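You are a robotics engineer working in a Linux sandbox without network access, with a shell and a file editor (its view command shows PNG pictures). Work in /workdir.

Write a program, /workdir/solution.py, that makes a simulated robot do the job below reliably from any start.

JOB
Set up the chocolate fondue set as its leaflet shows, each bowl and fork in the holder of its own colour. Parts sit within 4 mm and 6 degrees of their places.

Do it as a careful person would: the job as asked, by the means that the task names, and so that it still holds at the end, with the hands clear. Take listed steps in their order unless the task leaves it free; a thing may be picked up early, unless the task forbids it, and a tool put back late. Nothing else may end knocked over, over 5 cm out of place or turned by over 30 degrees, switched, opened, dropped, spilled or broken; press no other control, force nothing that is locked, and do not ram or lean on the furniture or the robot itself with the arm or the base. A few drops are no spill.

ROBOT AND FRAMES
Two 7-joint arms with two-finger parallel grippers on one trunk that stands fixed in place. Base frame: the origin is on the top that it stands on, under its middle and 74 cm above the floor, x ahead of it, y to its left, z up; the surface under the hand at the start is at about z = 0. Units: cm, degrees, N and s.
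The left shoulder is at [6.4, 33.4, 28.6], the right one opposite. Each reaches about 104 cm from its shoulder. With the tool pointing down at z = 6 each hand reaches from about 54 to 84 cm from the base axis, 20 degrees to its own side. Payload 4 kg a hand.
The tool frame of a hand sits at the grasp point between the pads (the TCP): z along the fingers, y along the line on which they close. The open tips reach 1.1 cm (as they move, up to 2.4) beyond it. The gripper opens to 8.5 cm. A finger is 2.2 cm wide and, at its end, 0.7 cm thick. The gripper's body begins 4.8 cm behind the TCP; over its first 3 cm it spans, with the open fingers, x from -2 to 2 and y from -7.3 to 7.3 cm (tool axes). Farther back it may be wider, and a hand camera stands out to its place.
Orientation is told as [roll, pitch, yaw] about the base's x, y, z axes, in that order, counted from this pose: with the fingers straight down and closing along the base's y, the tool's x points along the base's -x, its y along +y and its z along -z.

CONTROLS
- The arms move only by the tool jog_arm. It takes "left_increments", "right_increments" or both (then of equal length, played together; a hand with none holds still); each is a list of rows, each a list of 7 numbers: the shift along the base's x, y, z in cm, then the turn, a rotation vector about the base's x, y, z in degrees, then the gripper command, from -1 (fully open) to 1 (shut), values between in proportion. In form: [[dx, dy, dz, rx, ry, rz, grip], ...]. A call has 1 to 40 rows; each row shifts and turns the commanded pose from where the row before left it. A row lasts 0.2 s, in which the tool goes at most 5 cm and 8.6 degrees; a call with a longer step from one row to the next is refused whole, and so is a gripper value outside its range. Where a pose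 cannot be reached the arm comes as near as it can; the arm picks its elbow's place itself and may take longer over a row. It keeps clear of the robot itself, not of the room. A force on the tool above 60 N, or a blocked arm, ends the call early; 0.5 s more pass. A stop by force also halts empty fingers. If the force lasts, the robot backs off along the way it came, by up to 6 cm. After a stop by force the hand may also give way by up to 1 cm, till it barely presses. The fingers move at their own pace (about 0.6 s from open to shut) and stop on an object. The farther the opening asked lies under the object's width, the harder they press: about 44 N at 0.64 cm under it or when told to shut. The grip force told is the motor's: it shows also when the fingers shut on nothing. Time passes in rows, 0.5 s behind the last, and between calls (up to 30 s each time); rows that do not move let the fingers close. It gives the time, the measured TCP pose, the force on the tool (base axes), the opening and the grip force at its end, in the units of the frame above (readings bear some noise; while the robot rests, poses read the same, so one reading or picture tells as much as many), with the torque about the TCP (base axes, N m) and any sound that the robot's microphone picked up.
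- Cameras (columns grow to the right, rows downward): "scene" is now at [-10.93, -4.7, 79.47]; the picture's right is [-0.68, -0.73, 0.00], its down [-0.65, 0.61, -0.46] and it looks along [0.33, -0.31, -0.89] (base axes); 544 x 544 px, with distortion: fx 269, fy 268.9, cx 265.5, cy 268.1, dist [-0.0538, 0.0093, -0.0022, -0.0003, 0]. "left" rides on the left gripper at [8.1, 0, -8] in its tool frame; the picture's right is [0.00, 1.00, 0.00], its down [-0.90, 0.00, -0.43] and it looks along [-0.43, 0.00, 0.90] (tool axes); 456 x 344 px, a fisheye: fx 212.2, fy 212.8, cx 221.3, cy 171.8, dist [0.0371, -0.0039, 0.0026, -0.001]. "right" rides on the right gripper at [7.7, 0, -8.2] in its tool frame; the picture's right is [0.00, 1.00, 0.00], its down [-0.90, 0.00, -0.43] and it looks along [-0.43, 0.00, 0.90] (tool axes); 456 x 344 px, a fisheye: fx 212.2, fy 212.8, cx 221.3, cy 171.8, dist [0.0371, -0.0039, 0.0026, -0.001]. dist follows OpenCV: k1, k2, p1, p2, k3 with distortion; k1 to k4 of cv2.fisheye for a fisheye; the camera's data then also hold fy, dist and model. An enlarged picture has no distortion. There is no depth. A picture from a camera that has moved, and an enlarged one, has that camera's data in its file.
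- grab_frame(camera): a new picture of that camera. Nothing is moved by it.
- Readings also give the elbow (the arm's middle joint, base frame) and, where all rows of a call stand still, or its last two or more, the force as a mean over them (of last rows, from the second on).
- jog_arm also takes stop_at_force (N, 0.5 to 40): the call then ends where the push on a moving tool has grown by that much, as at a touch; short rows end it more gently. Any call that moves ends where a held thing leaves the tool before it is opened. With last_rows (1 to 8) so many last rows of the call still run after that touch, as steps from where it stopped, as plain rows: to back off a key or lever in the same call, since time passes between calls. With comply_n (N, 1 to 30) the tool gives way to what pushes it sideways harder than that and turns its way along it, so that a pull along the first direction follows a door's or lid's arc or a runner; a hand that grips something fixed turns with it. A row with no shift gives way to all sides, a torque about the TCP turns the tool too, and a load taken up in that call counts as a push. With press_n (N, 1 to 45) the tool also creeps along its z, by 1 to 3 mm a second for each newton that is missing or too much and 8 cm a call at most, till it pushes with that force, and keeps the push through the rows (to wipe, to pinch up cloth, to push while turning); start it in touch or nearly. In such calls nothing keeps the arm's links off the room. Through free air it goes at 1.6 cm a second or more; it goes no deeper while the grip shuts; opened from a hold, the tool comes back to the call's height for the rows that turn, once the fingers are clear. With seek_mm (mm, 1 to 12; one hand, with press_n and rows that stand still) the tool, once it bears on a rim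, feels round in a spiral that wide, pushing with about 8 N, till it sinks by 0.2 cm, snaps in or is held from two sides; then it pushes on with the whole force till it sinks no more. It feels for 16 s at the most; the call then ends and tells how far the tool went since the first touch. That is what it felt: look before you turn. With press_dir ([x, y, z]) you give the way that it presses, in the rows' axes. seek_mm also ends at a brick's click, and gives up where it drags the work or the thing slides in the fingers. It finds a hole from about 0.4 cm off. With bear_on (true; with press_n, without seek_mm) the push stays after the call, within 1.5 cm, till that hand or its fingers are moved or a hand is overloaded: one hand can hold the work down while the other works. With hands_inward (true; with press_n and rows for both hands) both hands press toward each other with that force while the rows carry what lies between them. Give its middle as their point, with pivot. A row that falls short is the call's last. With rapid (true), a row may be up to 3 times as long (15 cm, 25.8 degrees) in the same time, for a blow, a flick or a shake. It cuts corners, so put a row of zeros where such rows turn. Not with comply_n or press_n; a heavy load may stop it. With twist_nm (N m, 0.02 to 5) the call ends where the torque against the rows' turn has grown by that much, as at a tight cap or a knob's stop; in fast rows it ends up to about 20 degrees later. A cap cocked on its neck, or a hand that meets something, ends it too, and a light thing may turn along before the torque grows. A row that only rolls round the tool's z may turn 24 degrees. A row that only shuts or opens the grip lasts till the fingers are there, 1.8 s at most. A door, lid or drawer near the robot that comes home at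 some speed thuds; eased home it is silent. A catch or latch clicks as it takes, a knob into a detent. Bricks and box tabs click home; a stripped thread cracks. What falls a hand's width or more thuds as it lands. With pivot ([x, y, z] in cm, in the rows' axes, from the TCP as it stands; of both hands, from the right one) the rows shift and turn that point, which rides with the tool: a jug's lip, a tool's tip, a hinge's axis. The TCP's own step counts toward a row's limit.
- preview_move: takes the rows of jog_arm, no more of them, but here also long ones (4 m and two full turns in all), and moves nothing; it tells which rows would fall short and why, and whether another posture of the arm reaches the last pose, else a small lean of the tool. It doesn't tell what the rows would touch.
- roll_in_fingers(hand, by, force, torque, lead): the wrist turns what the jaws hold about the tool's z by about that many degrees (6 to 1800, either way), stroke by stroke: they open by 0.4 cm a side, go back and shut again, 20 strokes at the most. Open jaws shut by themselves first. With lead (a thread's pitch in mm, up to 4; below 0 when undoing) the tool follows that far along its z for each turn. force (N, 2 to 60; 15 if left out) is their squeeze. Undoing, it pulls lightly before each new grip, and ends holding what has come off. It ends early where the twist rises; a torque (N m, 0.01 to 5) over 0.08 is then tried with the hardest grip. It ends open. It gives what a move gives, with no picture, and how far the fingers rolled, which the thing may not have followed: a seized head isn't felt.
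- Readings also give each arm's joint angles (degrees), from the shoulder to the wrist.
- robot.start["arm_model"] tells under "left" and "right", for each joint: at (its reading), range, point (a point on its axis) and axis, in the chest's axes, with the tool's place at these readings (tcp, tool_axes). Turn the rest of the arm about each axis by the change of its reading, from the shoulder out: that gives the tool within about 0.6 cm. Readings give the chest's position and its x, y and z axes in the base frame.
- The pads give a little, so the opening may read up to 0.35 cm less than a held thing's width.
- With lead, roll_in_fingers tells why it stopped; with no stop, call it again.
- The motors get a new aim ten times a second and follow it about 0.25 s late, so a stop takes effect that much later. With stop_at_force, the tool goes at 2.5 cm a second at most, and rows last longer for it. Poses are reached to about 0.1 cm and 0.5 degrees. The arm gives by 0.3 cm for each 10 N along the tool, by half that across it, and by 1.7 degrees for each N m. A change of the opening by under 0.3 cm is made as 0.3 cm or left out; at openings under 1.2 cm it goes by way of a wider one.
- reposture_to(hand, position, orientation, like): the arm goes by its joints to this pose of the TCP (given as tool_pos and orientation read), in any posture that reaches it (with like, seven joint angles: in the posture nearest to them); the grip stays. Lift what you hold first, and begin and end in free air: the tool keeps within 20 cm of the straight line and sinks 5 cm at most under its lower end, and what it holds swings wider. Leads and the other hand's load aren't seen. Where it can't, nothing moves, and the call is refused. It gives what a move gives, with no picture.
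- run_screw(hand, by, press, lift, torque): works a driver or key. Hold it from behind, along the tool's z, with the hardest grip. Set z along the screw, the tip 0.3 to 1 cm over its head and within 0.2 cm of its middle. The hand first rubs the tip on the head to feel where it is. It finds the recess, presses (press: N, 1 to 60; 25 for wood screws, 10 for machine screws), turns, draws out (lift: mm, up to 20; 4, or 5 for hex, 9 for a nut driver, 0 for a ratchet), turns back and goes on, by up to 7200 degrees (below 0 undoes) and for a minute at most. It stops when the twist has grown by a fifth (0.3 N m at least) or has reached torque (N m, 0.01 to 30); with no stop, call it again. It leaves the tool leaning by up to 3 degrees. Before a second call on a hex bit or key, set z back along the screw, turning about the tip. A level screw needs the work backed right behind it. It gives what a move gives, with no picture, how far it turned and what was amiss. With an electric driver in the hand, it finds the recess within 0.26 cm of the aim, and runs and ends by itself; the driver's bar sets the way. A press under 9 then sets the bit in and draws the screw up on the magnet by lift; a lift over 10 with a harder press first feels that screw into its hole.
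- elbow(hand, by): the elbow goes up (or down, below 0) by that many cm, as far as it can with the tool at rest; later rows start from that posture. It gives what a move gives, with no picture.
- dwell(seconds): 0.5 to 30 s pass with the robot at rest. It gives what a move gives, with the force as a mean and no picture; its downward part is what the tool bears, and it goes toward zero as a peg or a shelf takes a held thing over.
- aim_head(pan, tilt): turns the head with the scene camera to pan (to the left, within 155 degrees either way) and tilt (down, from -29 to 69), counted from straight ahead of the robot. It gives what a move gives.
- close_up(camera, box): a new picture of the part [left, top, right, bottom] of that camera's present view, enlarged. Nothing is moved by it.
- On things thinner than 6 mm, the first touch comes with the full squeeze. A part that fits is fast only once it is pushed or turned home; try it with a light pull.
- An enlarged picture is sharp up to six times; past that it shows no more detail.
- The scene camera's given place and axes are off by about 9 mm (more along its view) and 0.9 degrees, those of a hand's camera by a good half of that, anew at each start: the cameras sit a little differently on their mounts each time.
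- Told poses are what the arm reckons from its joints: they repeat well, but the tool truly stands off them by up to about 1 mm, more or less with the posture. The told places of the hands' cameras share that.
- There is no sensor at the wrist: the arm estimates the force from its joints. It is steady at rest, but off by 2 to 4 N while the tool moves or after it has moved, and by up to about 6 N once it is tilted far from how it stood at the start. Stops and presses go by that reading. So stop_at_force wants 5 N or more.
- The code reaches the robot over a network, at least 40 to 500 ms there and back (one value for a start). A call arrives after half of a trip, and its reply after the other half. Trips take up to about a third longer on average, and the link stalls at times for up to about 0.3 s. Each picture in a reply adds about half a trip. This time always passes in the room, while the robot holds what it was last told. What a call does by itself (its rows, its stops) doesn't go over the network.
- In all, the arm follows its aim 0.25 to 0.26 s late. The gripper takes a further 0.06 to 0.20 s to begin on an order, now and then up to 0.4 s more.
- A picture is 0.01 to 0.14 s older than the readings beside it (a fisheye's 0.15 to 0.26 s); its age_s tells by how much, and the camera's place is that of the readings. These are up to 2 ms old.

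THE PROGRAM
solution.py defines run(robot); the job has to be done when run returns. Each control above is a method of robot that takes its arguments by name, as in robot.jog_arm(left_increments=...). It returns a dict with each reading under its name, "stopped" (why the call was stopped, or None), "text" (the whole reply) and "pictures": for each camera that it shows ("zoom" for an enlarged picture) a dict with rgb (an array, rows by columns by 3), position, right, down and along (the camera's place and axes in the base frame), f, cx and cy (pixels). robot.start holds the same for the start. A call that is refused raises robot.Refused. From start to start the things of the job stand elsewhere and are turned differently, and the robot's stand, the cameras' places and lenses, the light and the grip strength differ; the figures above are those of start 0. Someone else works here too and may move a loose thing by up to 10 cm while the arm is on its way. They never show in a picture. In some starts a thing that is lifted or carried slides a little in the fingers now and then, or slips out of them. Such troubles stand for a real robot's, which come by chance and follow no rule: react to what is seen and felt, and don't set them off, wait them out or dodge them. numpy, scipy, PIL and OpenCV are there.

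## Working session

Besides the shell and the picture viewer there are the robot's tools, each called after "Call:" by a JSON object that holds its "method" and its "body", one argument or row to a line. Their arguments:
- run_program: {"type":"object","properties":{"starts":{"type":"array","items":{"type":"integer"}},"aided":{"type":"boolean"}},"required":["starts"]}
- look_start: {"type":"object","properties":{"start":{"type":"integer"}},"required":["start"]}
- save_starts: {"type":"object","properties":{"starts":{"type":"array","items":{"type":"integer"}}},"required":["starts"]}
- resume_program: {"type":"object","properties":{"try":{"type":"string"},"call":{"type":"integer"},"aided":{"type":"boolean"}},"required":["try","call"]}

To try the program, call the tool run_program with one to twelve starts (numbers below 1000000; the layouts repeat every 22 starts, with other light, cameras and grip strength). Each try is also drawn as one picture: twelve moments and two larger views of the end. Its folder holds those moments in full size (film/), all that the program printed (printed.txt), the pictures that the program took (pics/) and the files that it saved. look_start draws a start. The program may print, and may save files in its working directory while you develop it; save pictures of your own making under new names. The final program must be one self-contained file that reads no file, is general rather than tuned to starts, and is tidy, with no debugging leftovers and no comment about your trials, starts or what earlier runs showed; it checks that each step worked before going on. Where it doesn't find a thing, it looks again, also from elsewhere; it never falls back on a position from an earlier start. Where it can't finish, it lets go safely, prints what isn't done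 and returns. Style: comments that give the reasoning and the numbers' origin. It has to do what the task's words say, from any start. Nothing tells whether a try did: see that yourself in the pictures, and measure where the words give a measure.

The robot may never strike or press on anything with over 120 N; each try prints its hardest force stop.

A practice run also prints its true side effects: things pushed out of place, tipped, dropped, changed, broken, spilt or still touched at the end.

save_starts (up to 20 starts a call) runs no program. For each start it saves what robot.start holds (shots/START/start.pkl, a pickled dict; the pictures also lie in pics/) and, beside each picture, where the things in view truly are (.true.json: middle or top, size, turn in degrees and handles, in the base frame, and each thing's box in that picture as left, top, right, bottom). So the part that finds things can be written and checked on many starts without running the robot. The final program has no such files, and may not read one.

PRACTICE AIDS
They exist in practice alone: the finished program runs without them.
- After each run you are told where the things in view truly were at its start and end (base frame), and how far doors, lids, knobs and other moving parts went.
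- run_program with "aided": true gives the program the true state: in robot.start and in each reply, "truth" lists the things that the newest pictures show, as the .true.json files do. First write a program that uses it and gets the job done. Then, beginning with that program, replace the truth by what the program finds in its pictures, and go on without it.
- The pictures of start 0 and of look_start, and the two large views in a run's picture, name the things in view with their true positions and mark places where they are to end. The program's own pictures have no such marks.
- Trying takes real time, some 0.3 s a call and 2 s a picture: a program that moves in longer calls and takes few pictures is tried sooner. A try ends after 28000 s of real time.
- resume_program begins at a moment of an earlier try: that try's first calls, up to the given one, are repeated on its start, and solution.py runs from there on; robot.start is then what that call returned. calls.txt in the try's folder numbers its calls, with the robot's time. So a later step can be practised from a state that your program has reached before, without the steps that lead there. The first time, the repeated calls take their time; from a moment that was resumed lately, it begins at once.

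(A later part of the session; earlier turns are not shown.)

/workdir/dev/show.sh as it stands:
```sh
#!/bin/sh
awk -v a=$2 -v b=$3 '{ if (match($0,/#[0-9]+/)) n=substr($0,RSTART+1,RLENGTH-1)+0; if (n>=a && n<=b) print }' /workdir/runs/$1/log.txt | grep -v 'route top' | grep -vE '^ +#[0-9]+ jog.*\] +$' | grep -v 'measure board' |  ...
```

View /workdir/runs/031_start24/film.png

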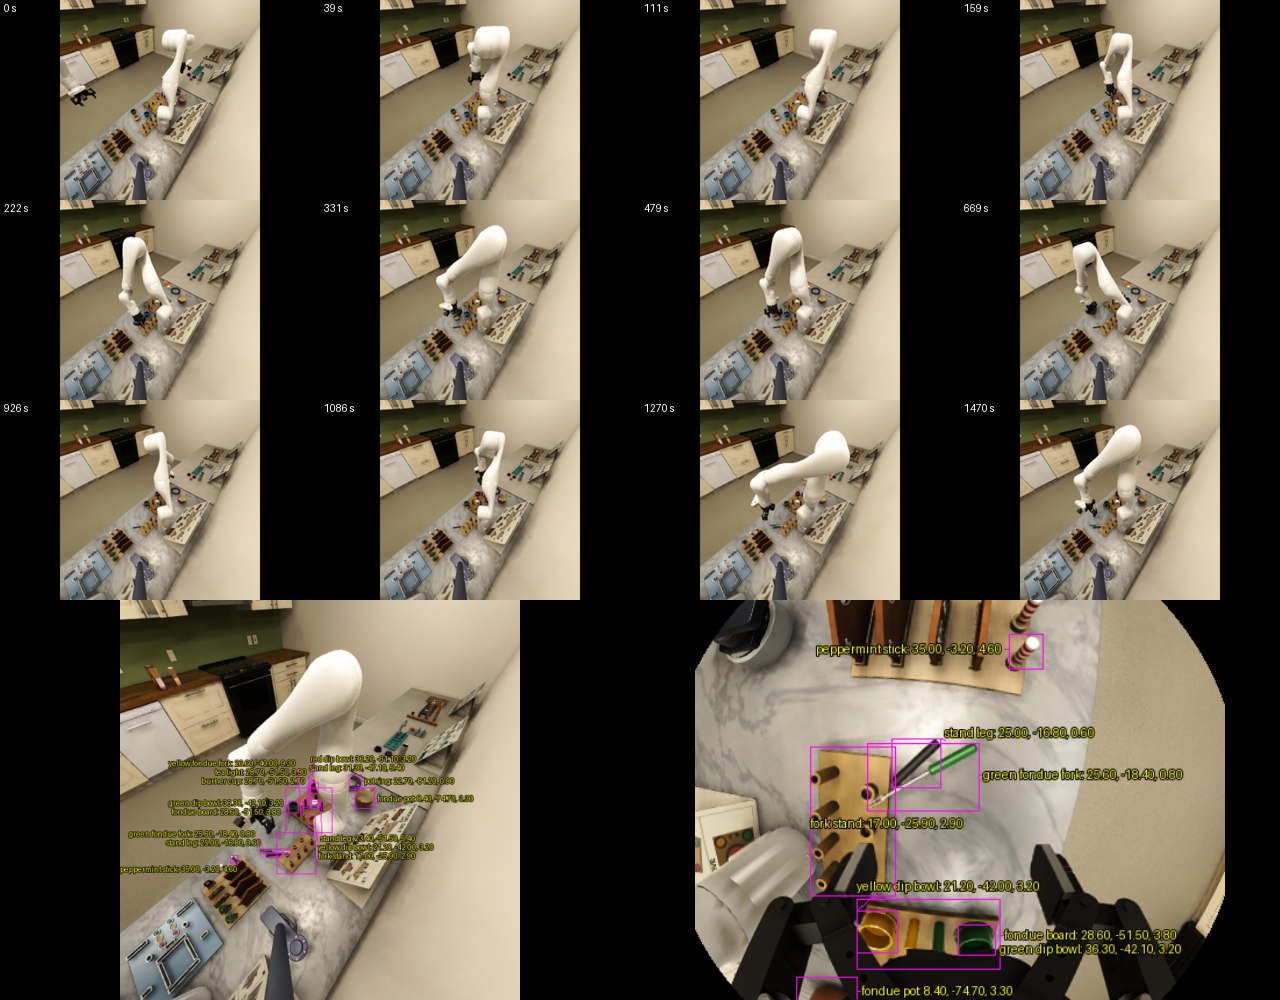

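```bash
cd /workdir; dev/show.sh 031_start24 380 545 150 | grep -vE 'cands|measure (red|leg).*0\.[6-9][0-9] |STOP' | awk 'NR<=45'; for s in 27 38 42 43 55; do echo "-- $s"; grep -E '^== (red|green) fork|^== leg 3|hover errors|PUT (red f|green f|leg 3)|Setback' runs/031_start$s/log.txt | awk '/^==/{on=1; if (match($0,/lean [0-9]+ slant [0-9]+/)) printf "\n%s %s %s cost %s %s:", $2,$3,$4, gensub(/.*cost ([0-9.]+).*/,"\\1",1), substr($0,RSTART,RLENGTH); next} on&&/hover errors/{printf " h"} on&&/PUT/{printf " PUT"; on=0} on&&/Setback/{printf " X"}' | grep -E ':.+'; done
```

```text
 measure red fork 0.54 [ 23.1 -26.63 0.73] tilt 90.2 vs truth [ 0.08 -0.02 0.1 ] tilt 90 foot -0.2
 measure red fork 0.53 [ 23.12 -26.64 0.6 ] tilt 90.0 vs truth [ 0.1 -0.03 0. ] tilt 90 foot -0.2
 REFIND red fork True #383 [ 23.12 -26.64 0.6 ] tilt 90.0 [([30.7, -27.7, 0.6], 90)]
== red fork #383 [ 23.12 -26.64 0.6 ] tilt 90.0 cost 44.7 polar [ 32.41 7.47 2.71 -15.52] lean 45 slant 45 w 1.2 way [0. 0. 1.]
 !! Setback in hover : it cannot be set in as it is held
 ASIDE -90 40.3 [ 18.25 -70.33 0.88] tilt 90.0
 measure red fork 0.54 [ 18.23 -70.24 0.6 ] tilt 90.0 vs truth [ 0.08 -0.03 -0. ] tilt 90 foot -0.2
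 REFIND red fork True #416 [ 18.23 -70.24 0.6 ] tilt 90.0 [([25.9, -70.3, 0.6], 90)]
== red fork #416 [ 18.23 -70.24 0.6 ] tilt 90.0 cost 44.8 polar [ 46.39 -53.81 2.71 53.14] lean 45 slant 45 w 1.2 way [0. 0. 1.]
 !! Setback in hover : it cannot be set in as it is held
 ASIDE -90 39.8 [ 18.25 -70.33 0.89] tilt 90.0
 REFIND red fork True #450 [ 18.12 -70.38 0.6 ] tilt 90.0 [([25.8, -70.3, 0.6], 90)]
== red fork #450 [ 18.12 -70.38 0.6 ] tilt 90.0 cost 45.3 polar [ 46.23 -53.84 2.71 54.12] lean 45 slant 45 w 1.2 way [0. 0. 1.]
 !! Setback in hover : it cannot be set in as it is held
 ASIDE -90 12.3 [ 18.25 -70.33 0.87] tilt 90.0
 measure red fork 0.55 [ 18.21 -70.41 0.6 ] tilt 90.0 vs truth [ 0.06 -0.02 -0. ] tilt 90 foot -0.2
 REFIND red fork True #483 [ 18.21 -70.41 0.6 ] tilt 90.0 [([25.9, -70.3, 0.6], 90)]
== red fork #483 [ 18.21 -70.41 0.6 ] tilt 90.0 cost 11.0 polar [ 45.83 -54.4 2.87 -124.96] lean 18 slant 72 w 1.2 way [0. 0. 1.]
 measure red fork 0.01 [ 18.17 -70.38 0.6 ] tilt 90.0 vs truth [-4.78 -3.07 -0. ] tilt 90 foot -0.2
 !! Setback in take : it is not where it was
 REFIND red fork True #510 [ 22.99 -66.78 0.6 ] tilt 90.0 [([30.7, -66.9, 0.6], 90)]
== red fork #510 [ 22.99 -66.78 0.6 ] tilt 90.0 cost 61.2 polar [ 43.09 -52.09 2.78 50.89] lean 9 slant 81 w 0.4 way [0. 0. 1.]
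 !! Setback in take : the fingers did not close on it
 REFIND red fork True #538 [ 22.99 -66.65 0.6 ] tilt 90.0 [([30.7, -66.9, 0.6], 90)]
== red fork #538 no grip [ 22.99 -66.65 0.6 ] tilt 90.0
== red fork #538 [ 25.99 -66.72 0.6 ] tilt 90.0 cost 18.4 polar [ 49.16 -43.98 2.65 -137.49] lean 0 slant 90 w 1.2 way [0. 0. 1.]
== red fork #538 [ 28.99 -66.8 0.6 ] tilt 90.0 cost 14.4 polar [ 50.51 -42.59 2.65 -138.88] lean 0 slant 90 w 1.2 way [0. 0. 1.]
== red fork #538 no grip [ 19.99 -66.57 0.6 ] tilt 90.0
== red fork #538 no grip [ 16.99 -66.49 0.6 ] tilt 90.0
== red fork #538 [ 13.99 -66.41 0.6 ] tilt 90.0 cost 58.9 polar [ 35.06 -72.83 2.64 -108.64] lean 0 slant 90 w 0.4 way [0. 0. 1.]
 DRAG 21.9 (np.float64(1.2), 0.8, -0.42, 180, np.int64(0), -12) [ 6. -0.15 0. ]
-- 27
leg 3 #128 cost 1.4 lean 15 slant 15: X
leg 3 #158 cost 46.9 lean 45 slant 45: X
leg 3 #192 cost 8.1 lean 27 slant 63: h PUT
red fork #389 cost 0.8 lean 0 slant 0: X X X X X X X h
green fork #539 cost 0.8 lean 0 slant 0: X
green fork #568 cost 49.9 lean 18 slant 75: X
green fork #601 cost 45.7 lean 45 slant 45: X
green fork #635 cost 45.5 lean 36 slant 54: X
green fork #668 cost 8.6 lean 18 slant 72: h PUT
-- 38
leg 3 #120 cost 1.3 lean 15 slant 15: X
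leg 3 #150 cost 0.1 lean 5 slant 5: h PUT
red fork #341 cost 0.9 lean 0 slant 0: X
red fork #371 cost 45.0 lean 45 slant 45: X
red fork #404 cost 44.8 lean 45 slant 45: X
red fork #437 cost 44.7 lean 45 slant 45: X
red fork #471 cost 8.5 lean 27 slant 63: h PUT
green fork #519 cost 0.9 lean 10 slant 10: X
green fork #548 cost 47.9 lean 27 slant 67: X
green fork #586 cost 44.8 lean 45 slant 45: X
green fork #619 cost 44.7 lean 45 slant 45: X
green fork #652 cost 8.1 lean 18 slant 72: h PUT
-- 42
leg 3 #122 cost 1.4 lean 15 slant 15: X
leg 3 #152 cost 0.1 lean 5 slant 5: h PUT
red fork #344 cost 0.9 lean 0 slant 0: X
red fork #374 cost 48.8 lean 18 slant 72: X
red fork #402 cost 46.8 lean 36 slant 54: X
red fork #436 cost 9.0 lean 36 slant 54: h PUT
green fork #486 cost 0.9 lean 5 slant 5: X
green fork #515 cost 50.8 lean 22 slant 60: X
green fork #552 cost 12.6 lean 36 slant 54: h PUT
-- 43
leg 3 #116 cost 1.3 lean 15 slant 15: X
leg 3 #146 cost 0.2 lean 5 slant 5: h PUT
red fork #368 cost 0.9 lean 0 slant 0: X
red fork #399 cost 46.4 lean 36 slant 54: X
red fork #434 cost 7.6 lean 36 slant 54: h PUT
green fork #482 cost 1.2 lean 15 slant 15: X
green fork #511 cost 44.7 lean 45 slant 45: X
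green fork #546 cost 7.7 lean 36 slant 54: h PUT
-- 55
leg 3 #113 cost 1.3 lean 15 slant 15: X
leg 3 #142 cost 16.6 lean 9 slant 81: h X PUT
red fork #392 cost 1.1 lean 10 slant 10: X
red fork #422 cost 46.4 lean 36 slant 54: X
red fork #457 cost 8.0 lean 36 slant 54: h PUT
green fork #507 cost 1.6 lean 10 slant 10: X
green fork #536 cost 45.6 lean 36 slant 57: X
green fork #572 cost 8.3 lean 36 slant 54: h PUT
```

```bash
cd /workdir; ls; wc -l src/*.py; cat mk.sh; ls runs | tail -5
```

```text
__pycache__
dev
mk.sh
pics
runs
shots
solution.py
src
start0
  185 src/a_geometry.py
  155 src/b_set.py
  336 src/c_vision.py
   68 src/d_hand.py
  251 src/e_arm.py
  124 src/f_parts.py
  244 src/g_scene.py
  381 src/h_job.py
 1744 total
#!/bin/sh
cd /workdir; cat src/[a-z]_*.py > solution.py
[ "$1" = final ] || { echo "_FORCE = '$1'"; cat dev/hook.py; } >> solution.py
python3 -m py_compile solution.py && wc -l solution.py
031_start27
031_start38
031_start42
031_start43
031_start55
```

```bash
cd /workdir; cat src/g_scene.py
```

```text
# ------------------------------------------------------------------------- knowing where things are

TABLE = block((-50, 100), (-150, 100), (-5, 0))
WORK_AREA = (-8, 50), (-92, 14)    # the right arm's share of the table, in x and y
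# Azimuths, radius and height of the hand on two arcs round its column, from which it sees all that.
ARCS = ((-65, -32, 0, 32, 65), 36, 40), ((50, 17, -17, -50, -80), 42, 30)


class Scene:
    """The things of the set, and the moves and looks that find and measure them."""

    def __init__(self, robot):
        self.arm, self.parts = Arm(robot), leaflet_steps()
        self.board, self.leaflet = Thing('board', BOARD), Thing('leaflet', LEAFLET)
        self.rack = Thing('rack', rack_shape())
        self.things = [self.board, self.leaflet, self.rack, *self.parts]
        # Room that unknown things may fill: at first the whole table, as high as the forks stand.
        self.unknown = block((-5, 50), (-95, 20), (0, 17))
        self.inner_table, self.favoured_yaw = None, 0
        self.load = self.grip = self.held = None    # the part in the hand, how it was taken, how it sits now

    def solids(self, *but):
        return [solid for thing in self.things if thing not in but for solid in thing.solids]

    def obstacles(self, *but):
        return [TABLE, self.unknown, *self.arm.fixed, *self.solids(self.load, *but)]

    # ---- moving about

    def awkwardness(self, tools, opening, solids):
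        """What speaks against the hand being at these poses: strain and tight gaps. inf rules out."""
        strain = max(self.arm.strain(tool) for tool in tools)
        if strain >= 1 or any(abs(self.arm.polar(tool)[0][3]) > 155 for tool in tools):
            return np.inf
        room = gaps(np.vstack([self.arm.body(tool, opening) for tool in tools]), solids, 2.0)
        # The table is known exactly, so coming near it costs nothing.
        return np.inf if room.min() < 0.1 else 3 * strain ** 2 + ((2.0 - room[1:]) ** 4).sum() / 4

    def travel(self, end):
        arm = self.arm
        if self.load:
            return arm.traverse(arm.route(end, self.obstacles(), self.grip.width, self.held @ self.load.skin), 2.0)
        if arm.is_wound:
            _, radius, height = ARCS[0]
            aloft = arm.from_polar((radius, np.clip(arm.polar(arm.aim)[0][1], -45, 45), height, 0), FINGERS_DOWN)
            with suppress(Setback):    # a wound arm may fall short of it
                arm.traverse(arm.route(aloft, self.obstacles(), arm.opening), 3.5)
            if arm.aim.p[2] > height - 10:
                arm.unwind()
        arm.traverse(arm.route(end, self.obstacles(), arm.opening), 3.5)

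    def view_from(self, tool, region):
        """A list with the view from a pose, empty if the hand cannot get there."""
        with suppress(Setback):
            self.travel(tool)
            return self.arm.look(region)
        return []

    def views_of(self, target, distance, yaws, region=None):
        """Look at a point from that far, as near as may be to each of the yaws (see Arm.polar)."""
        mount, solids, views = self.arm.told_mount, self.obstacles(), []
        ahead = mount @ (distance * unit(np.array([0, -0.15, 1])))    # above the fingers in the picture
        azimuth = heading(target - self.arm.shoulder)
        for yaw in yaws:
            best = np.inf, None
            for change, tilt in grid(span(180, 15), span(30, 10)):
                R = leaning(azimuth + 180 + yaw + change, tilt)
                tool = Pose(target - R @ ahead, R)
                eye = (tool @ mount).p
                # A thing in the line of sight or a like earlier view makes a place worth less.
                cost = abs(change) / 60 + abs(tilt) / 40 + sum(np.linalg.norm(eye - v.camera.p) < 8 for v in views)
                in_front = tool.p[0] > self.arm.shoulder[0]
                if cost < best[0] and in_front and all(solid.entry(eye, target) > 1 for solid in self.arm.fixed):
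                    cost += 2 * any(solid.entry(eye, target) < 1 - 3 / distance for solid in solids)
                    best = cheapest(best, (cost + self.awkwardness([tool], FULL_OPENING, solids), tool))
            if best[1]:
                views += self.view_from(best[1], region)
        return views

    def sweep(self, azimuths, radius, height):
        """Wide views from an arc round the column."""
        places = [(radius, azimuth, height, self.favoured_yaw / 2) for azimuth in azimuths]
        return [view for place in places for view in self.view_from(self.arm.from_polar(place, FINGERS_DOWN), None)]

    # ---- finding

    def room_at(self, places, *but):
        """How far each place is from the nearest thing."""
        room = np.full(len(places), np.inf)
        for solid in self.solids(*but) + self.arm.fixed:
            room = np.minimum(room, solid.distance(places))
        return room

    def riders(self, thing):
        """The parts that stand in the rack or on the board, with their poses there."""
        poses = [(part, part.slot if thing is self.rack else part.rest) for part in self.parts]
        return [(part, pose) for part, pose in poses if pose and thing in (self.rack, self.board)]

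    def set_pose(self, thing, pose):
        thing.pose = pose
        for part, local in self.riders(thing):
            part.pose = pose @ local

    def find_standing(self, thing, views, area=WORK_AREA):
        """Find a thing that stands on the table."""
        riders = self.riders(thing)
        family = [thing] + [part for part, _ in riders]
        shape = rack_shape([(slot, part.shape) for part, slot in riders]) if thing is self.rack else thing.shape
        places = grid(*(np.arange(*ends, 0.4) for ends in area), [0])
        found = search(shape, places[self.room_at(places + 0.4 * UP, *family) > 1], views, self.solids(*family))
        # The merit is the seen share of the outline times that of the colour, both 0.6 or more for
        # a part. The board and the rack need less: their thin edges blur, and nothing looks like them.
        if not found or found[0][0] < (0.33 if thing in self.parts else 0.13):
            return False
        self.set_pose(thing, found[0][1])
        return True

    def close_views(self, part):
        return self.views_of(part.middle, 23, (-60, 60), part.bounds(2.0))

    def lay_flat(self, part, views):
        """A rod that touches no other thing lies flat on the table, which is surer than pictures tell."""
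        seen, body = part.pose, part.solids[0].pose
        if part.is_rod and is_lying(seen) and gaps(seen @ part.skin, self.solids(part), 1).min() > 0.4:
            flat = Pose((*body.p[:2], part.radius), swing(body.axis, body.axis * (1, 1, 0)) @ body.R)
            part.pose, part.play = flat @ body.inverse() @ seen, LYING_FLAT
            if self.measure(part, views, part.play) < part.play.proof:
                part.pose, part.play = seen, FALLEN

    def shows_in_holder(self, part, pose, views):
        part.pose = pose
        return (bool(views) and self.measure(part, views, IN_SEAT) > 0.72 and np.linalg.norm(part.pose.p - pose.p) < 0.4
                and colour_match(part.shape, [part.pose], views, self.solids(part))[0] > 0.6)

    def find_fallen(self, part, views, area):
        """Find a part that may lie anyhow, on the table or on other things, and prove it from near by."""
        places = grid(*(np.arange(*ends, 0.5) for ends in area), np.arange(0.6, 18, 0.8))
        places = places[self.unknown.distance(places) > 0]
        if self.leaflet.pose:    # its drawings show the parts too
            places = places[(self.leaflet.solids[0].distance(places) > 2.5) | (places[:, 2] < 3)]
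        part.play, others, tried = FALLEN, self.solids(part), []
        # The merit multiplies three shares, one of which falls to a third in near views. A leg has
        # to do twice as well there, since the shadow along any edge looks like it.
        least = 0.13 if part.shape is LEG else 0.06
        for merit, part.pose in search_fallen(part.shape, places, views, others):
            if merit > 0.1 and len(tried) < 3 and all(np.linalg.norm(part.middle - place) > 4 for place in tried):
                tried.append(part.middle)
                near = self.close_views(part)
                nearby = places[np.linalg.norm(places - part.middle, axis=1) < 4]
                found = search_fallen(part.shape, nearby, near, others, [part.pose]) if near else []
                if found and found[0][0] > least:
                    part.pose = found[0][1]
                    if self.measure(part, near, ROUGHLY_KNOWN) > FALLEN.proof:
                        self.lay_flat(part, near)
                        return True
        # It may have fallen right into a holder of its own colour, where that search overlooks it.
        for pose in [self.board.pose @ part.seat] + ([self.rack.pose @ part.home] if part.home else []):
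            if self.shows_in_holder(part, pose, views) and self.shows_in_holder(part, pose, self.close_views(part)):
                return True
        part.pose = None
        return False

    def look_for(self, thing, find, near=None):
        """Look round the place where a thing last was, then over the whole table, till find succeeds."""
        views = []
        if near is not None:
            views = self.views_of(near * (1, 1, 0), 34, (-70, 0, 70))
            if find(thing, views, [np.clip((at - 20, at + 20), *ends) for at, ends in zip(near, WORK_AREA)]):
                return
        for arc in ARCS[::-1]:
            views += self.sweep(*arc)
            if find(thing, views, WORK_AREA):
                return
        raise Setback(f'the {thing.name} was not found')

    def balance_white(self, views):
        """The table top is the greyest third of what lies at its height."""
        table = grid(np.arange(5, 45, 2.0), np.arange(-75, 0, 2.0), [0])
        colours = np.vstack([view.sample(view.rgb, view.project(table))[view.shows(table)] for view in views])
        greyness = colours.min(1) / (colours.max(1) + 0.1)
        self.arm.white = np.median(colours[greyness > np.percentile(greyness, 67)], 0)
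        for view in views:
            view.white = self.arm.white

    def calibrate(self, views):
        """Fit the camera's true seat to the board, seen with the hand turned different ways."""
        views += self.views_of(self.board.pose @ (BOARD_TOP * UP), 36, (70, 0, -70), self.board.bounds(1.5))
        told = views[0].camera
        self.board.pose, share = fit(BOARD, self.board.pose, views, [], UPRIGHT,
                                     reaches=(14, 10, 7, 5, 3, 2), seat_spread=(0.7,) * 6)
        if share < 0.4:
            raise Setback('the pictures do not agree on the board')
        self.arm.seat = self.arm.seat @ told.inverse() @ views[0].camera

    def survey(self):
        """Find the whole set before anything is touched."""
        views = self.sweep(*ARCS[0])
        if not views:
            raise Setback('the arm does not come over the table')
        self.balance_white(views)
        if not self.find_standing(self.board, views):
            self.look_for(self.board, self.find_standing)
        self.calibrate(views)
        # The leaflet stands behind the arm's column; it matters only as an obstacle.
        behind, steps = Pose((-2, -40, 0)), grid(span(6, 0.6), span(30, 0.6), [0], [0], [0], [0])
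        (_, step), = edge_matches(LEAFLET, behind, steps, behind, views, [], 0.8)
        pose, share = fit(LEAFLET, behind.nudged(step, behind), views, [], UPRIGHT, reaches=(6, 4, 2.5))
        self.leaflet.pose = pose if share > 0.5 else None
        # Large things first, as they hide small ones; a tea light can pass for the cup, but not the reverse.
        for thing in [self.rack] + [part for part in self.parts[::-1] if not part.slot]:
            if not self.find_standing(thing, views):
                self.look_for(thing, self.find_standing)
        # Other people's things, up to 14 cm high, begin left of the set, and the table ends right of it.
        ys = np.vstack([thing.bounds() for thing in (self.board, self.rack, *self.parts)])[:, 1]
        self.unknown = block((8, 50), (ys.max() + 2.5, 60), (0, 14))
        self.inner_table = block((5, 43), (ys.min() + 1, ys.max()), (-1, 20))

    # ---- measuring

    def measure(self, thing, views, play):
        """Set a thing's pose right from views; returns the share of its outline that was seen there."""
        if not thing.shape.symmetry:
            play = play._replace(search=play.search[:5] + (0,))
        pose, share = locate(thing.shape, thing.pose, views, self.solids(thing), play, Pose(thing.middle))
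        if share > SEEN:
            self.set_pose(thing, pose)
        return share

    def measure_board(self, views):
        self.set_pose(self.board, Pose(self.board.pose.p * (1, 1, 0), turn(z=heading(self.board.pose.R[:, 0]))))
        return self.measure(self.board, views, ON_TABLE._replace(search=(0.6, 0.6, 0, 0, 0, 0)))

    def measure_load(self, views):
        """Measure the part in the fingers, where it may have slid or swung about the closing line."""
        part, tool = self.load, views[0].tool
        pads = Pose(tool @ (0, 0, fingertip(self.grip.width) - 1), level(tool))
        play = BROADSIDE if part.is_fork and angle_between(self.held.axis, -UP) > 47 else IN_FINGERS
        pose, share = locate(part.shape, tool @ self.held, views, self.solids(part), play, pads)
        if share > SEEN:
            self.held = tool.inverse() @ pose
        part.pose = tool @ self.held
        return share
```

```bash
cd /workdir; cat src/h_job.py
```

```text
# ------------------------------------------------------------------------------------------ the job

STAND_OFF = 7.0    # from this far off, the camera sees the part past the fingers
# The holders' chamfers catch an error of 0.2 cm. After a miss the part is measured anew and then
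# offered beside the aim, most of all along x, the line of sight, where the camera measures worst.
OFFERS = (0, 0), (0, 0), (0.25, 0), (-0.25, 0), (0, 0.2), (0, -0.2), (0.45, 0), (-0.45, 0)
# For each attempt at a part: the hand's favoured yaw, so that a setback is not met the same way again,
# and the most it may slant at the goal. From 60 degrees on, the camera no longer sees a fork's tube.
ATTEMPTS = (0, 60), (0, 60), (70, 60), (-70, 60), (0, 95), (120, 60), (-120, 95), (0, 60), (0, 95)


class Job(Scene):
    most_slant = ATTEMPTS[0][1]
    way_out = None    # the pose to back out to, while the hand is down between things

    # ---- choosing how to hold a part

    def goal(self, part):
        """Where the part is to be: on its seat, shifted halfway with the part that carries it, to suit both."""
        shift = (part.on.rest.p - part.on.seat.p) * (0.5, 0.5, 0) if part.on and part.on.rest else 0
        return self.board.pose @ part.seat.shifted(shift)

    def ease_of(self, tool, opening, solids, way=UP):
        """The awkwardness of coming straight to a pose and leaving again."""
        tools = [tool] + [tool.shifted(0.5 * UP + far * way) for far in (2.2, 4.8, 7.5)]
        return self.awkwardness(tools, opening, solids) + abs(self.arm.polar(tool)[0][3] - self.favoured_yaw) / 200

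    def hidden_share(self, part, pose, tool):
        """How much of a part other things hide from the camera."""
        eye, points = (tool @ self.arm.told_mount).p, pose @ part.skin[::1 + len(part.skin) // 30]
        return np.any([solid.entry(eye, points) < 1 for solid in self.solids(part)], 0).mean()

    def best_placing(self, part, held, width):
        """(cost, tool pose) of the easiest way to hold the part at its goal."""
        # A rod has to point the camera's way, to be measured, and a fork has to be held by its handle.
        most_slant = 85 if part.shape is LEG else self.most_slant    # a short rod keeps its holder in sight
        if angle_between(held.axis, -UP) > most_slant or part.is_rod and (held.axis[0] > 0.2 or width < 1):
            return np.inf, None
        solids = self.obstacles(part)
        tools = [self.goal(part) @ spun(angle) @ held.inverse() for angle in range(0, 360, part.shape.symmetry or 10)]
        return cheapest(*((self.ease_of(tool, width + 1, solids), tool) for tool in tools))

    def can_pass(self, part, pose, way, far, room=0):
        """Whether the part can go that far along a way and keep that much room, or as much as it has now."""
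        solids, points = self.obstacles(part), pose @ part.skin
        passed = np.vstack([points + 0.3 * UP + step * way for step in np.arange(far + 0.5)])
        return (gaps(passed, solids, 1) > np.minimum(gaps(points, solids, 1), room) - 0.25).all()

    def ways_out(self, part, pose):
        """The directions in which a part can be drawn to where it is free to rise, the steepest first."""
        if not is_lying(pose):
            return [pose.axis if angle_between(pose.axis, UP) > 10 else UP]
        ways = [UP] + [turn(z=heading(pose.axis) + azimuth) @ turn(y=slope) @ UP
                       for slope in (35, 75) for azimuth in range(0, 360, 45)]
        return [way for way in ways if self.can_pass(part, pose, way, STAND_OFF)
                and self.can_pass(part, pose.shifted(STAND_OFF * way), UP, 12, room=1)]

    def best_grip(self, part, pose):
        """(cost, grip) of the grip that is easiest at both ends.

        One that takes the part but does not suit the goal is the last resort: the part is then
        set aside and taken anew.
        """
        solids, ways, placings, best = self.obstacles(part), self.ways_out(part, pose), {}, (np.inf, None)
        for grip in part.grips(pose):
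            tool, least = pose @ grip.tool, grip.cost + placings.get(grip.kind, 0)
            if least >= best[0] or self.awkwardness([tool], grip.opening, solids) >= best[0]:
                continue
            for way in ways:
                cost = grip.cost + 10 * (1 - way[2]) + self.ease_of(tool, grip.opening, solids, way)
                if cost < best[0]:
                    if grip.kind not in placings:
                        held = grip.tool.inverse()
                        # The hand can lean far only one way, and that way has to right the part.
                        resort = 40 if part.is_rod or held.axis[0] < -0.1 else 55
                        placings[grip.kind] = min(resort, self.best_placing(part, held, grip.width)[0])
                    cost += placings[grip.kind] + 10 * self.hidden_share(part, pose, tool) ** 2
                    best = cheapest(best, (cost, grip._replace(way=way)))
                if cost < np.inf:
                    break
        return best

    def best_drag(self, part):
        """(cost, grip, shift) with which the fingertips draw a lying rod lengthwise to where it can be taken."""
        solids, along, best = self.obstacles(part), unit(part.pose.axis * (1, 1, 0)), (np.inf, None, None)
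        grips = [grip for grip in part.straddles(part.pose)
                 if self.ease_of(part.pose @ grip.tool, grip.opening, solids) < np.inf]
        for way, far in product((along, -along), (3, 6, 9) if grips else ()):
            end = part.pose.shifted(far * way)
            if self.can_pass(part, part.pose, way, far) and self.inner_table.distance(end @ part.skin).max() < 2:
                afterwards = far + min(100, self.best_grip(part, end)[0])
                for grip in grips:
                    tools = [(part.pose @ grip.tool).shifted(step * way) for step in range(far + 1)]
                    cost = afterwards + angle_between(tools[0].axis, -UP) / 10
                    if cost < best[0]:
                        best = cheapest(best, (cost + self.awkwardness(tools, grip.opening, solids), grip, far * way))
        return best

    # ---- taking a part

    @property
    def holding(self):
        return self.load and self.arm.width > self.grip.width / 2

    def come_before(self, part, grip):
        """Bring the fingers before the part and measure it; returns the view and the grip's tool pose."""
        self.arm.opening, off = grip.opening, 0.5 * UP + (STAND_OFF - 0.5) * grip.way
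        self.travel((part.pose @ grip.tool).shifted(off))
        views = self.arm.look(part.bounds(1.5))
        if self.measure(part, views, part.play) < part.play.proof:
            raise Setback('it is not where it was')
        self.way_out = (part.pose @ grip.tool).shifted(off)
        self.arm.move(self.way_out)
        return views, part.pose @ grip.tool

    def drag_out(self, part):
        """Wedged between the fingertips, a rod follows them rather than what it lies on."""
        _, grip, shift = self.best_drag(part)
        if grip:
            _, tool = self.come_before(part, grip)
            self.arm.feel(tool.shifted(-part.radius * UP), pace=0.5)
            self.way_out = None
            self.arm.wipe(shift)
            part.pose = part.pose.shifted(shift)

    def take(self, part):
        arm, (cost, grip) = self.arm, self.best_grip(part, part.pose)
        is_lying_rod = part.is_rod and is_lying(part.pose)
        if is_lying_rod and part.shape is LEG:    # both its ends are alike
            flipped = part.pose @ Pose(2 * LEG.solids[0].pose.p, turn(x=180))
            cost, grip, part.pose = cheapest((cost, grip, part.pose), (*self.best_grip(part, flipped), flipped))
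        if not grip:
            if is_lying_rod:
                self.drag_out(part)
            raise Setback('there is no room to take it')
        views, tool = self.come_before(part, grip)
        # A lying rod leaves 0.6 cm under its axis, so the tips feel for what it lies on.
        deeper = 0.3 * is_lying_rod
        if not arm.feel(tool.shifted(0.5 * UP), tool.shifted(-deeper * UP), pace=0.5):
            if arm.tool.p[2] - tool.p[2] > deeper:
                raise Setback('the fingers met something')
            arm.move(arm.tool.shifted(0.15 * UP))
        # Someone may have moved it meanwhile, so the last look has to show it by itself, if it can.
        views += arm.look(part.bounds(1.0))
        settled = part.play._replace(search=(0,) * 6)
        is_gone = self.hidden_share(part, part.pose, tool) < 0.7 and self.measure(part, views[1:], settled) < SEEN
        if is_gone or self.measure(part, views, settled) < part.play.proof:
            raise Setback('it is not where it was')
        arm.set_opening(0)
        if not max(grip.width - 0.5, grip.width / 2) < arm.width < grip.width + 0.6:
            raise Setback('the fingers did not close on it')
        # Closing centres the part and lays its axis along the pads.
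        seen = views[1].tool.inverse() @ part.pose
        self.held = Pose(seen.p, swing(seen.axis, seen.axis * (1, 0, 1)) @ seen.R)
        self.held.p[1] = grip.tool.inverse().p[1]
        # A standing part is lifted 2 cm more than a socket or tube is deep.
        far = part.depth + 1.5 if part.is_untouched else STAND_OFF
        self.load, self.grip, self.way_out, part.slot, part.play = part, grip, None, None, FALLEN
        arm.move(arm.aim.shifted(0.5 * UP), arm.aim.shifted(0.5 * UP + far * grip.way), pace=1.0)

    # ---- setting it in

    def errors(self, part):
        """How far the part is from its goal: sideways at the holder's mouth, up, in tilt and in turn."""
        off = self.goal(part).inverse() @ part.pose
        step = part.shape.symmetry
        twist = abs(wrap(heading(off.R[:, 0]) * 360 / step) * step / 360) if step else 0
        return np.hypot(*(off @ (part.depth * UP))[:2]), off.p[2], angle_between(off.axis, UP), twist

    def check_seat(self, part):
        """Note whether the part, as last measured, sits within the 4 mm and 6 degrees."""
        sideways, up, tilt, twist = self.errors(part)
        # A part that is perched on its holder has one side raised by the holder's depth, 0.5 cm or
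        # more. A fork leans in its tube, which puts it up to 0.25 cm farther aside.
        raised = abs(up) + part.radius * np.sin(np.radians(tilt))
        seated = sideways < 0.4 + 0.04 * part.depth and raised < 0.4 and max(tilt, twist) < 6
        part.rest = self.board.pose.inverse() @ part.pose if seated else None
        return seated

    def aligned(self, part, tool):
        """The tool pose nearest to the given one that holds the part at its goal."""
        goal, now = self.goal(part), tool @ self.held
        angle = heading(goal.R.T @ swing(now.axis, goal.axis) @ now.R[:, 0])
        step = part.shape.symmetry
        return goal @ spun(step * round(angle / step) if step else angle) @ self.held.inverse()

    def sight(self, part):
        """Measure the held part and the board from one place, so that the camera's errors cancel.

        Returns the tool's pose, or None if the board is not where it was.
        """
        part.pose = self.arm.aim @ self.held
        views = self.arm.look(part.bounds(1.5), None)
        if not self.holding or self.measure_load(views[:1]) < SEEN:
            raise Setback('it is not seen in the fingers')
        return views[0].tool if self.measure_board(views) > SEEN else None

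    def hover(self, part, height):
        """Bring the part that high over its goal; returns the tool pose that would seat it."""
        for _ in range(4):
            cost, tool = self.best_placing(part, self.held, self.grip.width)
            if cost == np.inf:
                raise Setback('it cannot be set in as it is held')
            self.travel(tool.shifted(height * UP))
            tool = self.sight(part)
            sideways, _, tilt, _ = self.errors(part)
            if not tool:
                self.look_for(self.board, self.find_standing, self.board.middle)
            elif sideways < 0.6 and tilt < 3:
                return self.aligned(part, tool)
        raise Setback('it does not come over its holder')

    def has_sunk_in(self, part):
        part.pose = self.arm.tool @ self.held
        if self.errors(part)[1] > 0.25:    # on a rim it stops 0.5 cm or more higher
            return False
        # A rod can also glance off and sink beside its holder, 1 cm or more from the middle.
        return not part.is_rod or self.sight(part) and self.errors(part)[0] < 0.6

    def let_go(self):
        self.arm.set_opening(self.arm.width + 1.0)
        self.load = None
        self.arm.move(self.arm.aim.shifted(STAND_OFF * UP), pace=1.5)

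    def put(self, part):
        arm, height = self.arm, part.depth + 3.5
        for offer in OFFERS:
            tool = self.hover(part, height)
            tool = tool.shifted(level(tool) @ (*offer, 0))
            arm.move(tool.shifted(height * UP), tool.shifted((part.depth + 1.0) * UP), pace=1.0)
            arm.touch(tool.shifted(-0.2 * UP), pace=0.25)
            if self.has_sunk_in(part):
                break
            arm.move(tool.shifted(height * UP), pace=1.0)
        else:
            raise Setback('it does not go in')
        part.pose = self.aligned(part, arm.tool) @ self.held
        self.let_go()
        views = arm.look(part.bounds(1.5), None)
        self.measure_board(views)
        if self.measure(part, views[:1], IN_SEAT) < SEEN or not self.check_seat(part):
            raise Setback('it does not sit right')

    # ---- after a setback

    def free_places(self, part):
        """The roomiest places on the table, 7 cm apart."""
        table = self.inner_table
        places = table.pose.p * (1, 1, 0) + grid(*(span(half - 4, 2) for half in table.half[:2]), [0])
        room, roomy = self.room_at(places + UP, part), []
        while len(roomy) < 24 and room.max() > 2.5:
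            roomy.append(places[room.argmax()])
            room[np.linalg.norm(places - roomy[-1], axis=1) < 7] = 0
        return roomy

    def regrips(self, part, rest):
        """For each lean of the hand, one grip that takes the part from the table and suits the goal."""
        found = {}
        for grip in part.grips(rest):
            tool = rest @ grip.tool
            lean = round(10 * tool.R[2, 0])
            if (lean not in found and (tool @ hand_points(grip.opening))[:, 2].min() > -0.1
                    and self.best_placing(part, grip.tool.inverse(), grip.width)[0] < 30):
                found[lean] = grip
        return found.values()

    def best_resting(self, part, slant):
        """(cost, tool pose) that lays the held part on free table at a slant, where it is best taken anew."""
        R = turn(y=slant) @ turn(z=90 - heading(self.held.R[1]))
        points = part.skin @ R.T
        rest = Pose(-np.r_[(points.min(0) + points.max(0))[:2] / 2, points[:, 2].min()], R)
        # Where the fingertips reach lower than the part, it drops that last bit.
        drop = max(0, 0.25 - (rest @ self.held.inverse() @ hand_points(self.grip.width))[:, 2].min())
        regrips = () if slant % 90 else self.regrips(part, rest)    # from a slant it will tip
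        solids, best = self.obstacles(), (np.inf, None)
        things = [solid for solid in solids if solid is not TABLE]
        for place, yaw in product(self.free_places(part) if drop < 1 else (), range(0, 360, 20)):
            pose = Pose(place) @ spun(yaw) @ rest
            tool, skin = pose.shifted(drop * UP) @ self.held.inverse(), pose @ part.skin
            cost = drop + np.linalg.norm(place - self.arm.aim.p) / 30 + self.ease_of(tool, self.grip.width + 1, solids)
            if cost < best[0] and self.inner_table.distance(skin).max() < 0 and gaps(skin, things, 1.5).min() >= 1.5:
                takings = [grip.cost + self.ease_of(pose @ grip.tool, grip.opening, solids) for grip in regrips]
                # Failing these, a far place is better: there the hand can lean both ways.
                cost += min(takings + [50 - self.arm.polar(tool)[0][0] / 4])
                best = cheapest(best, (cost, tool))
        return best

    def set_aside(self, part):
        """Lay the held part on the table, as near to upright as the hand allows."""
        # A round part tips upright from 50 degrees, and onto its side from 70 to 110.
        slants = (90, 75, 60) if part.is_rod else (0, 30, 45, 90, 75, 105, 180) if part.can_lie else (0,)
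        tools = (cheapest(self.best_resting(part, slant), self.best_resting(part, -slant))[1] for slant in slants)
        tool = next(filter(None, tools), None)
        if tool:
            with suppress(Setback):
                self.travel(tool.shifted(4 * UP))
        # The part may sit otherwise than is thought, so it is let go only where it is felt to rest.
        lowest = (self.arm.aim @ self.held @ part.skin)[:, 2].min()
        if self.holding:
            self.arm.feel(self.arm.aim.shifted(-(lowest + 1) * UP), pace=0.3)
        part.pose = self.arm.tool @ self.held
        self.let_go()

    def free_hand(self, part):
        """Leave the hand empty, open and above everything."""
        arm = self.arm
        if self.load:    # fingers that have lost a wide part take a moment to meet
            arm.set_opening(0)
        if self.holding:
            self.set_aside(part)
        elif self.load:
            part.pose, self.load = arm.tool @ self.held, None
        arm.set_opening(max(arm.opening, arm.width + 1.0))
        if self.way_out:
            arm.follow([arm.aim.shifted(0.5 * UP), self.way_out], 1.0)
        arm.follow([arm.aim.shifted(max(20 - arm.aim.p[2], 0.1) * UP)], 2.0)
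        arm.set_opening(FULL_OPENING)
        self.way_out = None

    def find_again(self, part, may_stand):
        """A part that was never lifted has most likely just been moved, alone or with its rack."""
        thing = self.rack if part.slot else part
        if may_stand and part.is_untouched:
            return self.look_for(thing, self.find_standing, thing.middle)
        near = part.middle if part.pose else None
        part.pose = part.slot = part.rest = None
        self.look_for(part, self.find_fallen, near)

    # ---- the whole

    def settle(self, part, lost=False):
        """Get a part onto its seat from wherever it is; False if every attempt failed."""
        for attempt, (self.favoured_yaw, self.most_slant) in enumerate(ATTEMPTS):
            try:
                if attempt or lost:
                    self.free_hand(part)
                    self.find_again(part, may_stand=attempt < 2)
                if not self.check_seat(part):
                    self.take(part)
                    self.put(part)
                return True
            except (Setback, self.arm.robot.Refused) as setback:
                print(f'{part.name}: {setback}')
        self.free_hand(part)
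        return False

    def inspect(self):
        """Look the finished set over; returns the parts that are not seen on their seats.

        The others are hidden under the pot and the lid, which would not sit right without them.
        """
        whole = np.vstack([thing.bounds(1.0) for thing in (self.board, *self.parts)])
        views = self.views_of(self.board.pose @ (8 * UP), 34, (-70, 0, 70), whole)
        self.measure_board(views)
        exposed = [part for part in self.parts if part.name.endswith(('bowl', 'lid', 'fork'))]
        return [part for part in exposed if self.measure(part, views, IN_SEAT) < SEEN or not self.check_seat(part)]

    def work(self):
        for attempt in range(3):
            try:
                self.survey()
                break
            except Setback as setback:
                print(f'survey: {setback}')
        else:
            return
        # The leaflet's order binds, so the work ends at a part that cannot be seated.
        if all(self.settle(part) for part in self.parts):
            for part in self.inspect():
                self.settle(part, lost=True)


def run(robot):
    job = Job(robot)
    try:
        park_left_arm(robot)
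        job.work()
    except (Setback, robot.Refused) as reason:
        print(f'stopped: {reason}')
    missing = [part.name for part in job.parts if not part.rest]
    print('Not done: ' + ', '.join(missing) if missing else 'The fondue set is set up.')
```

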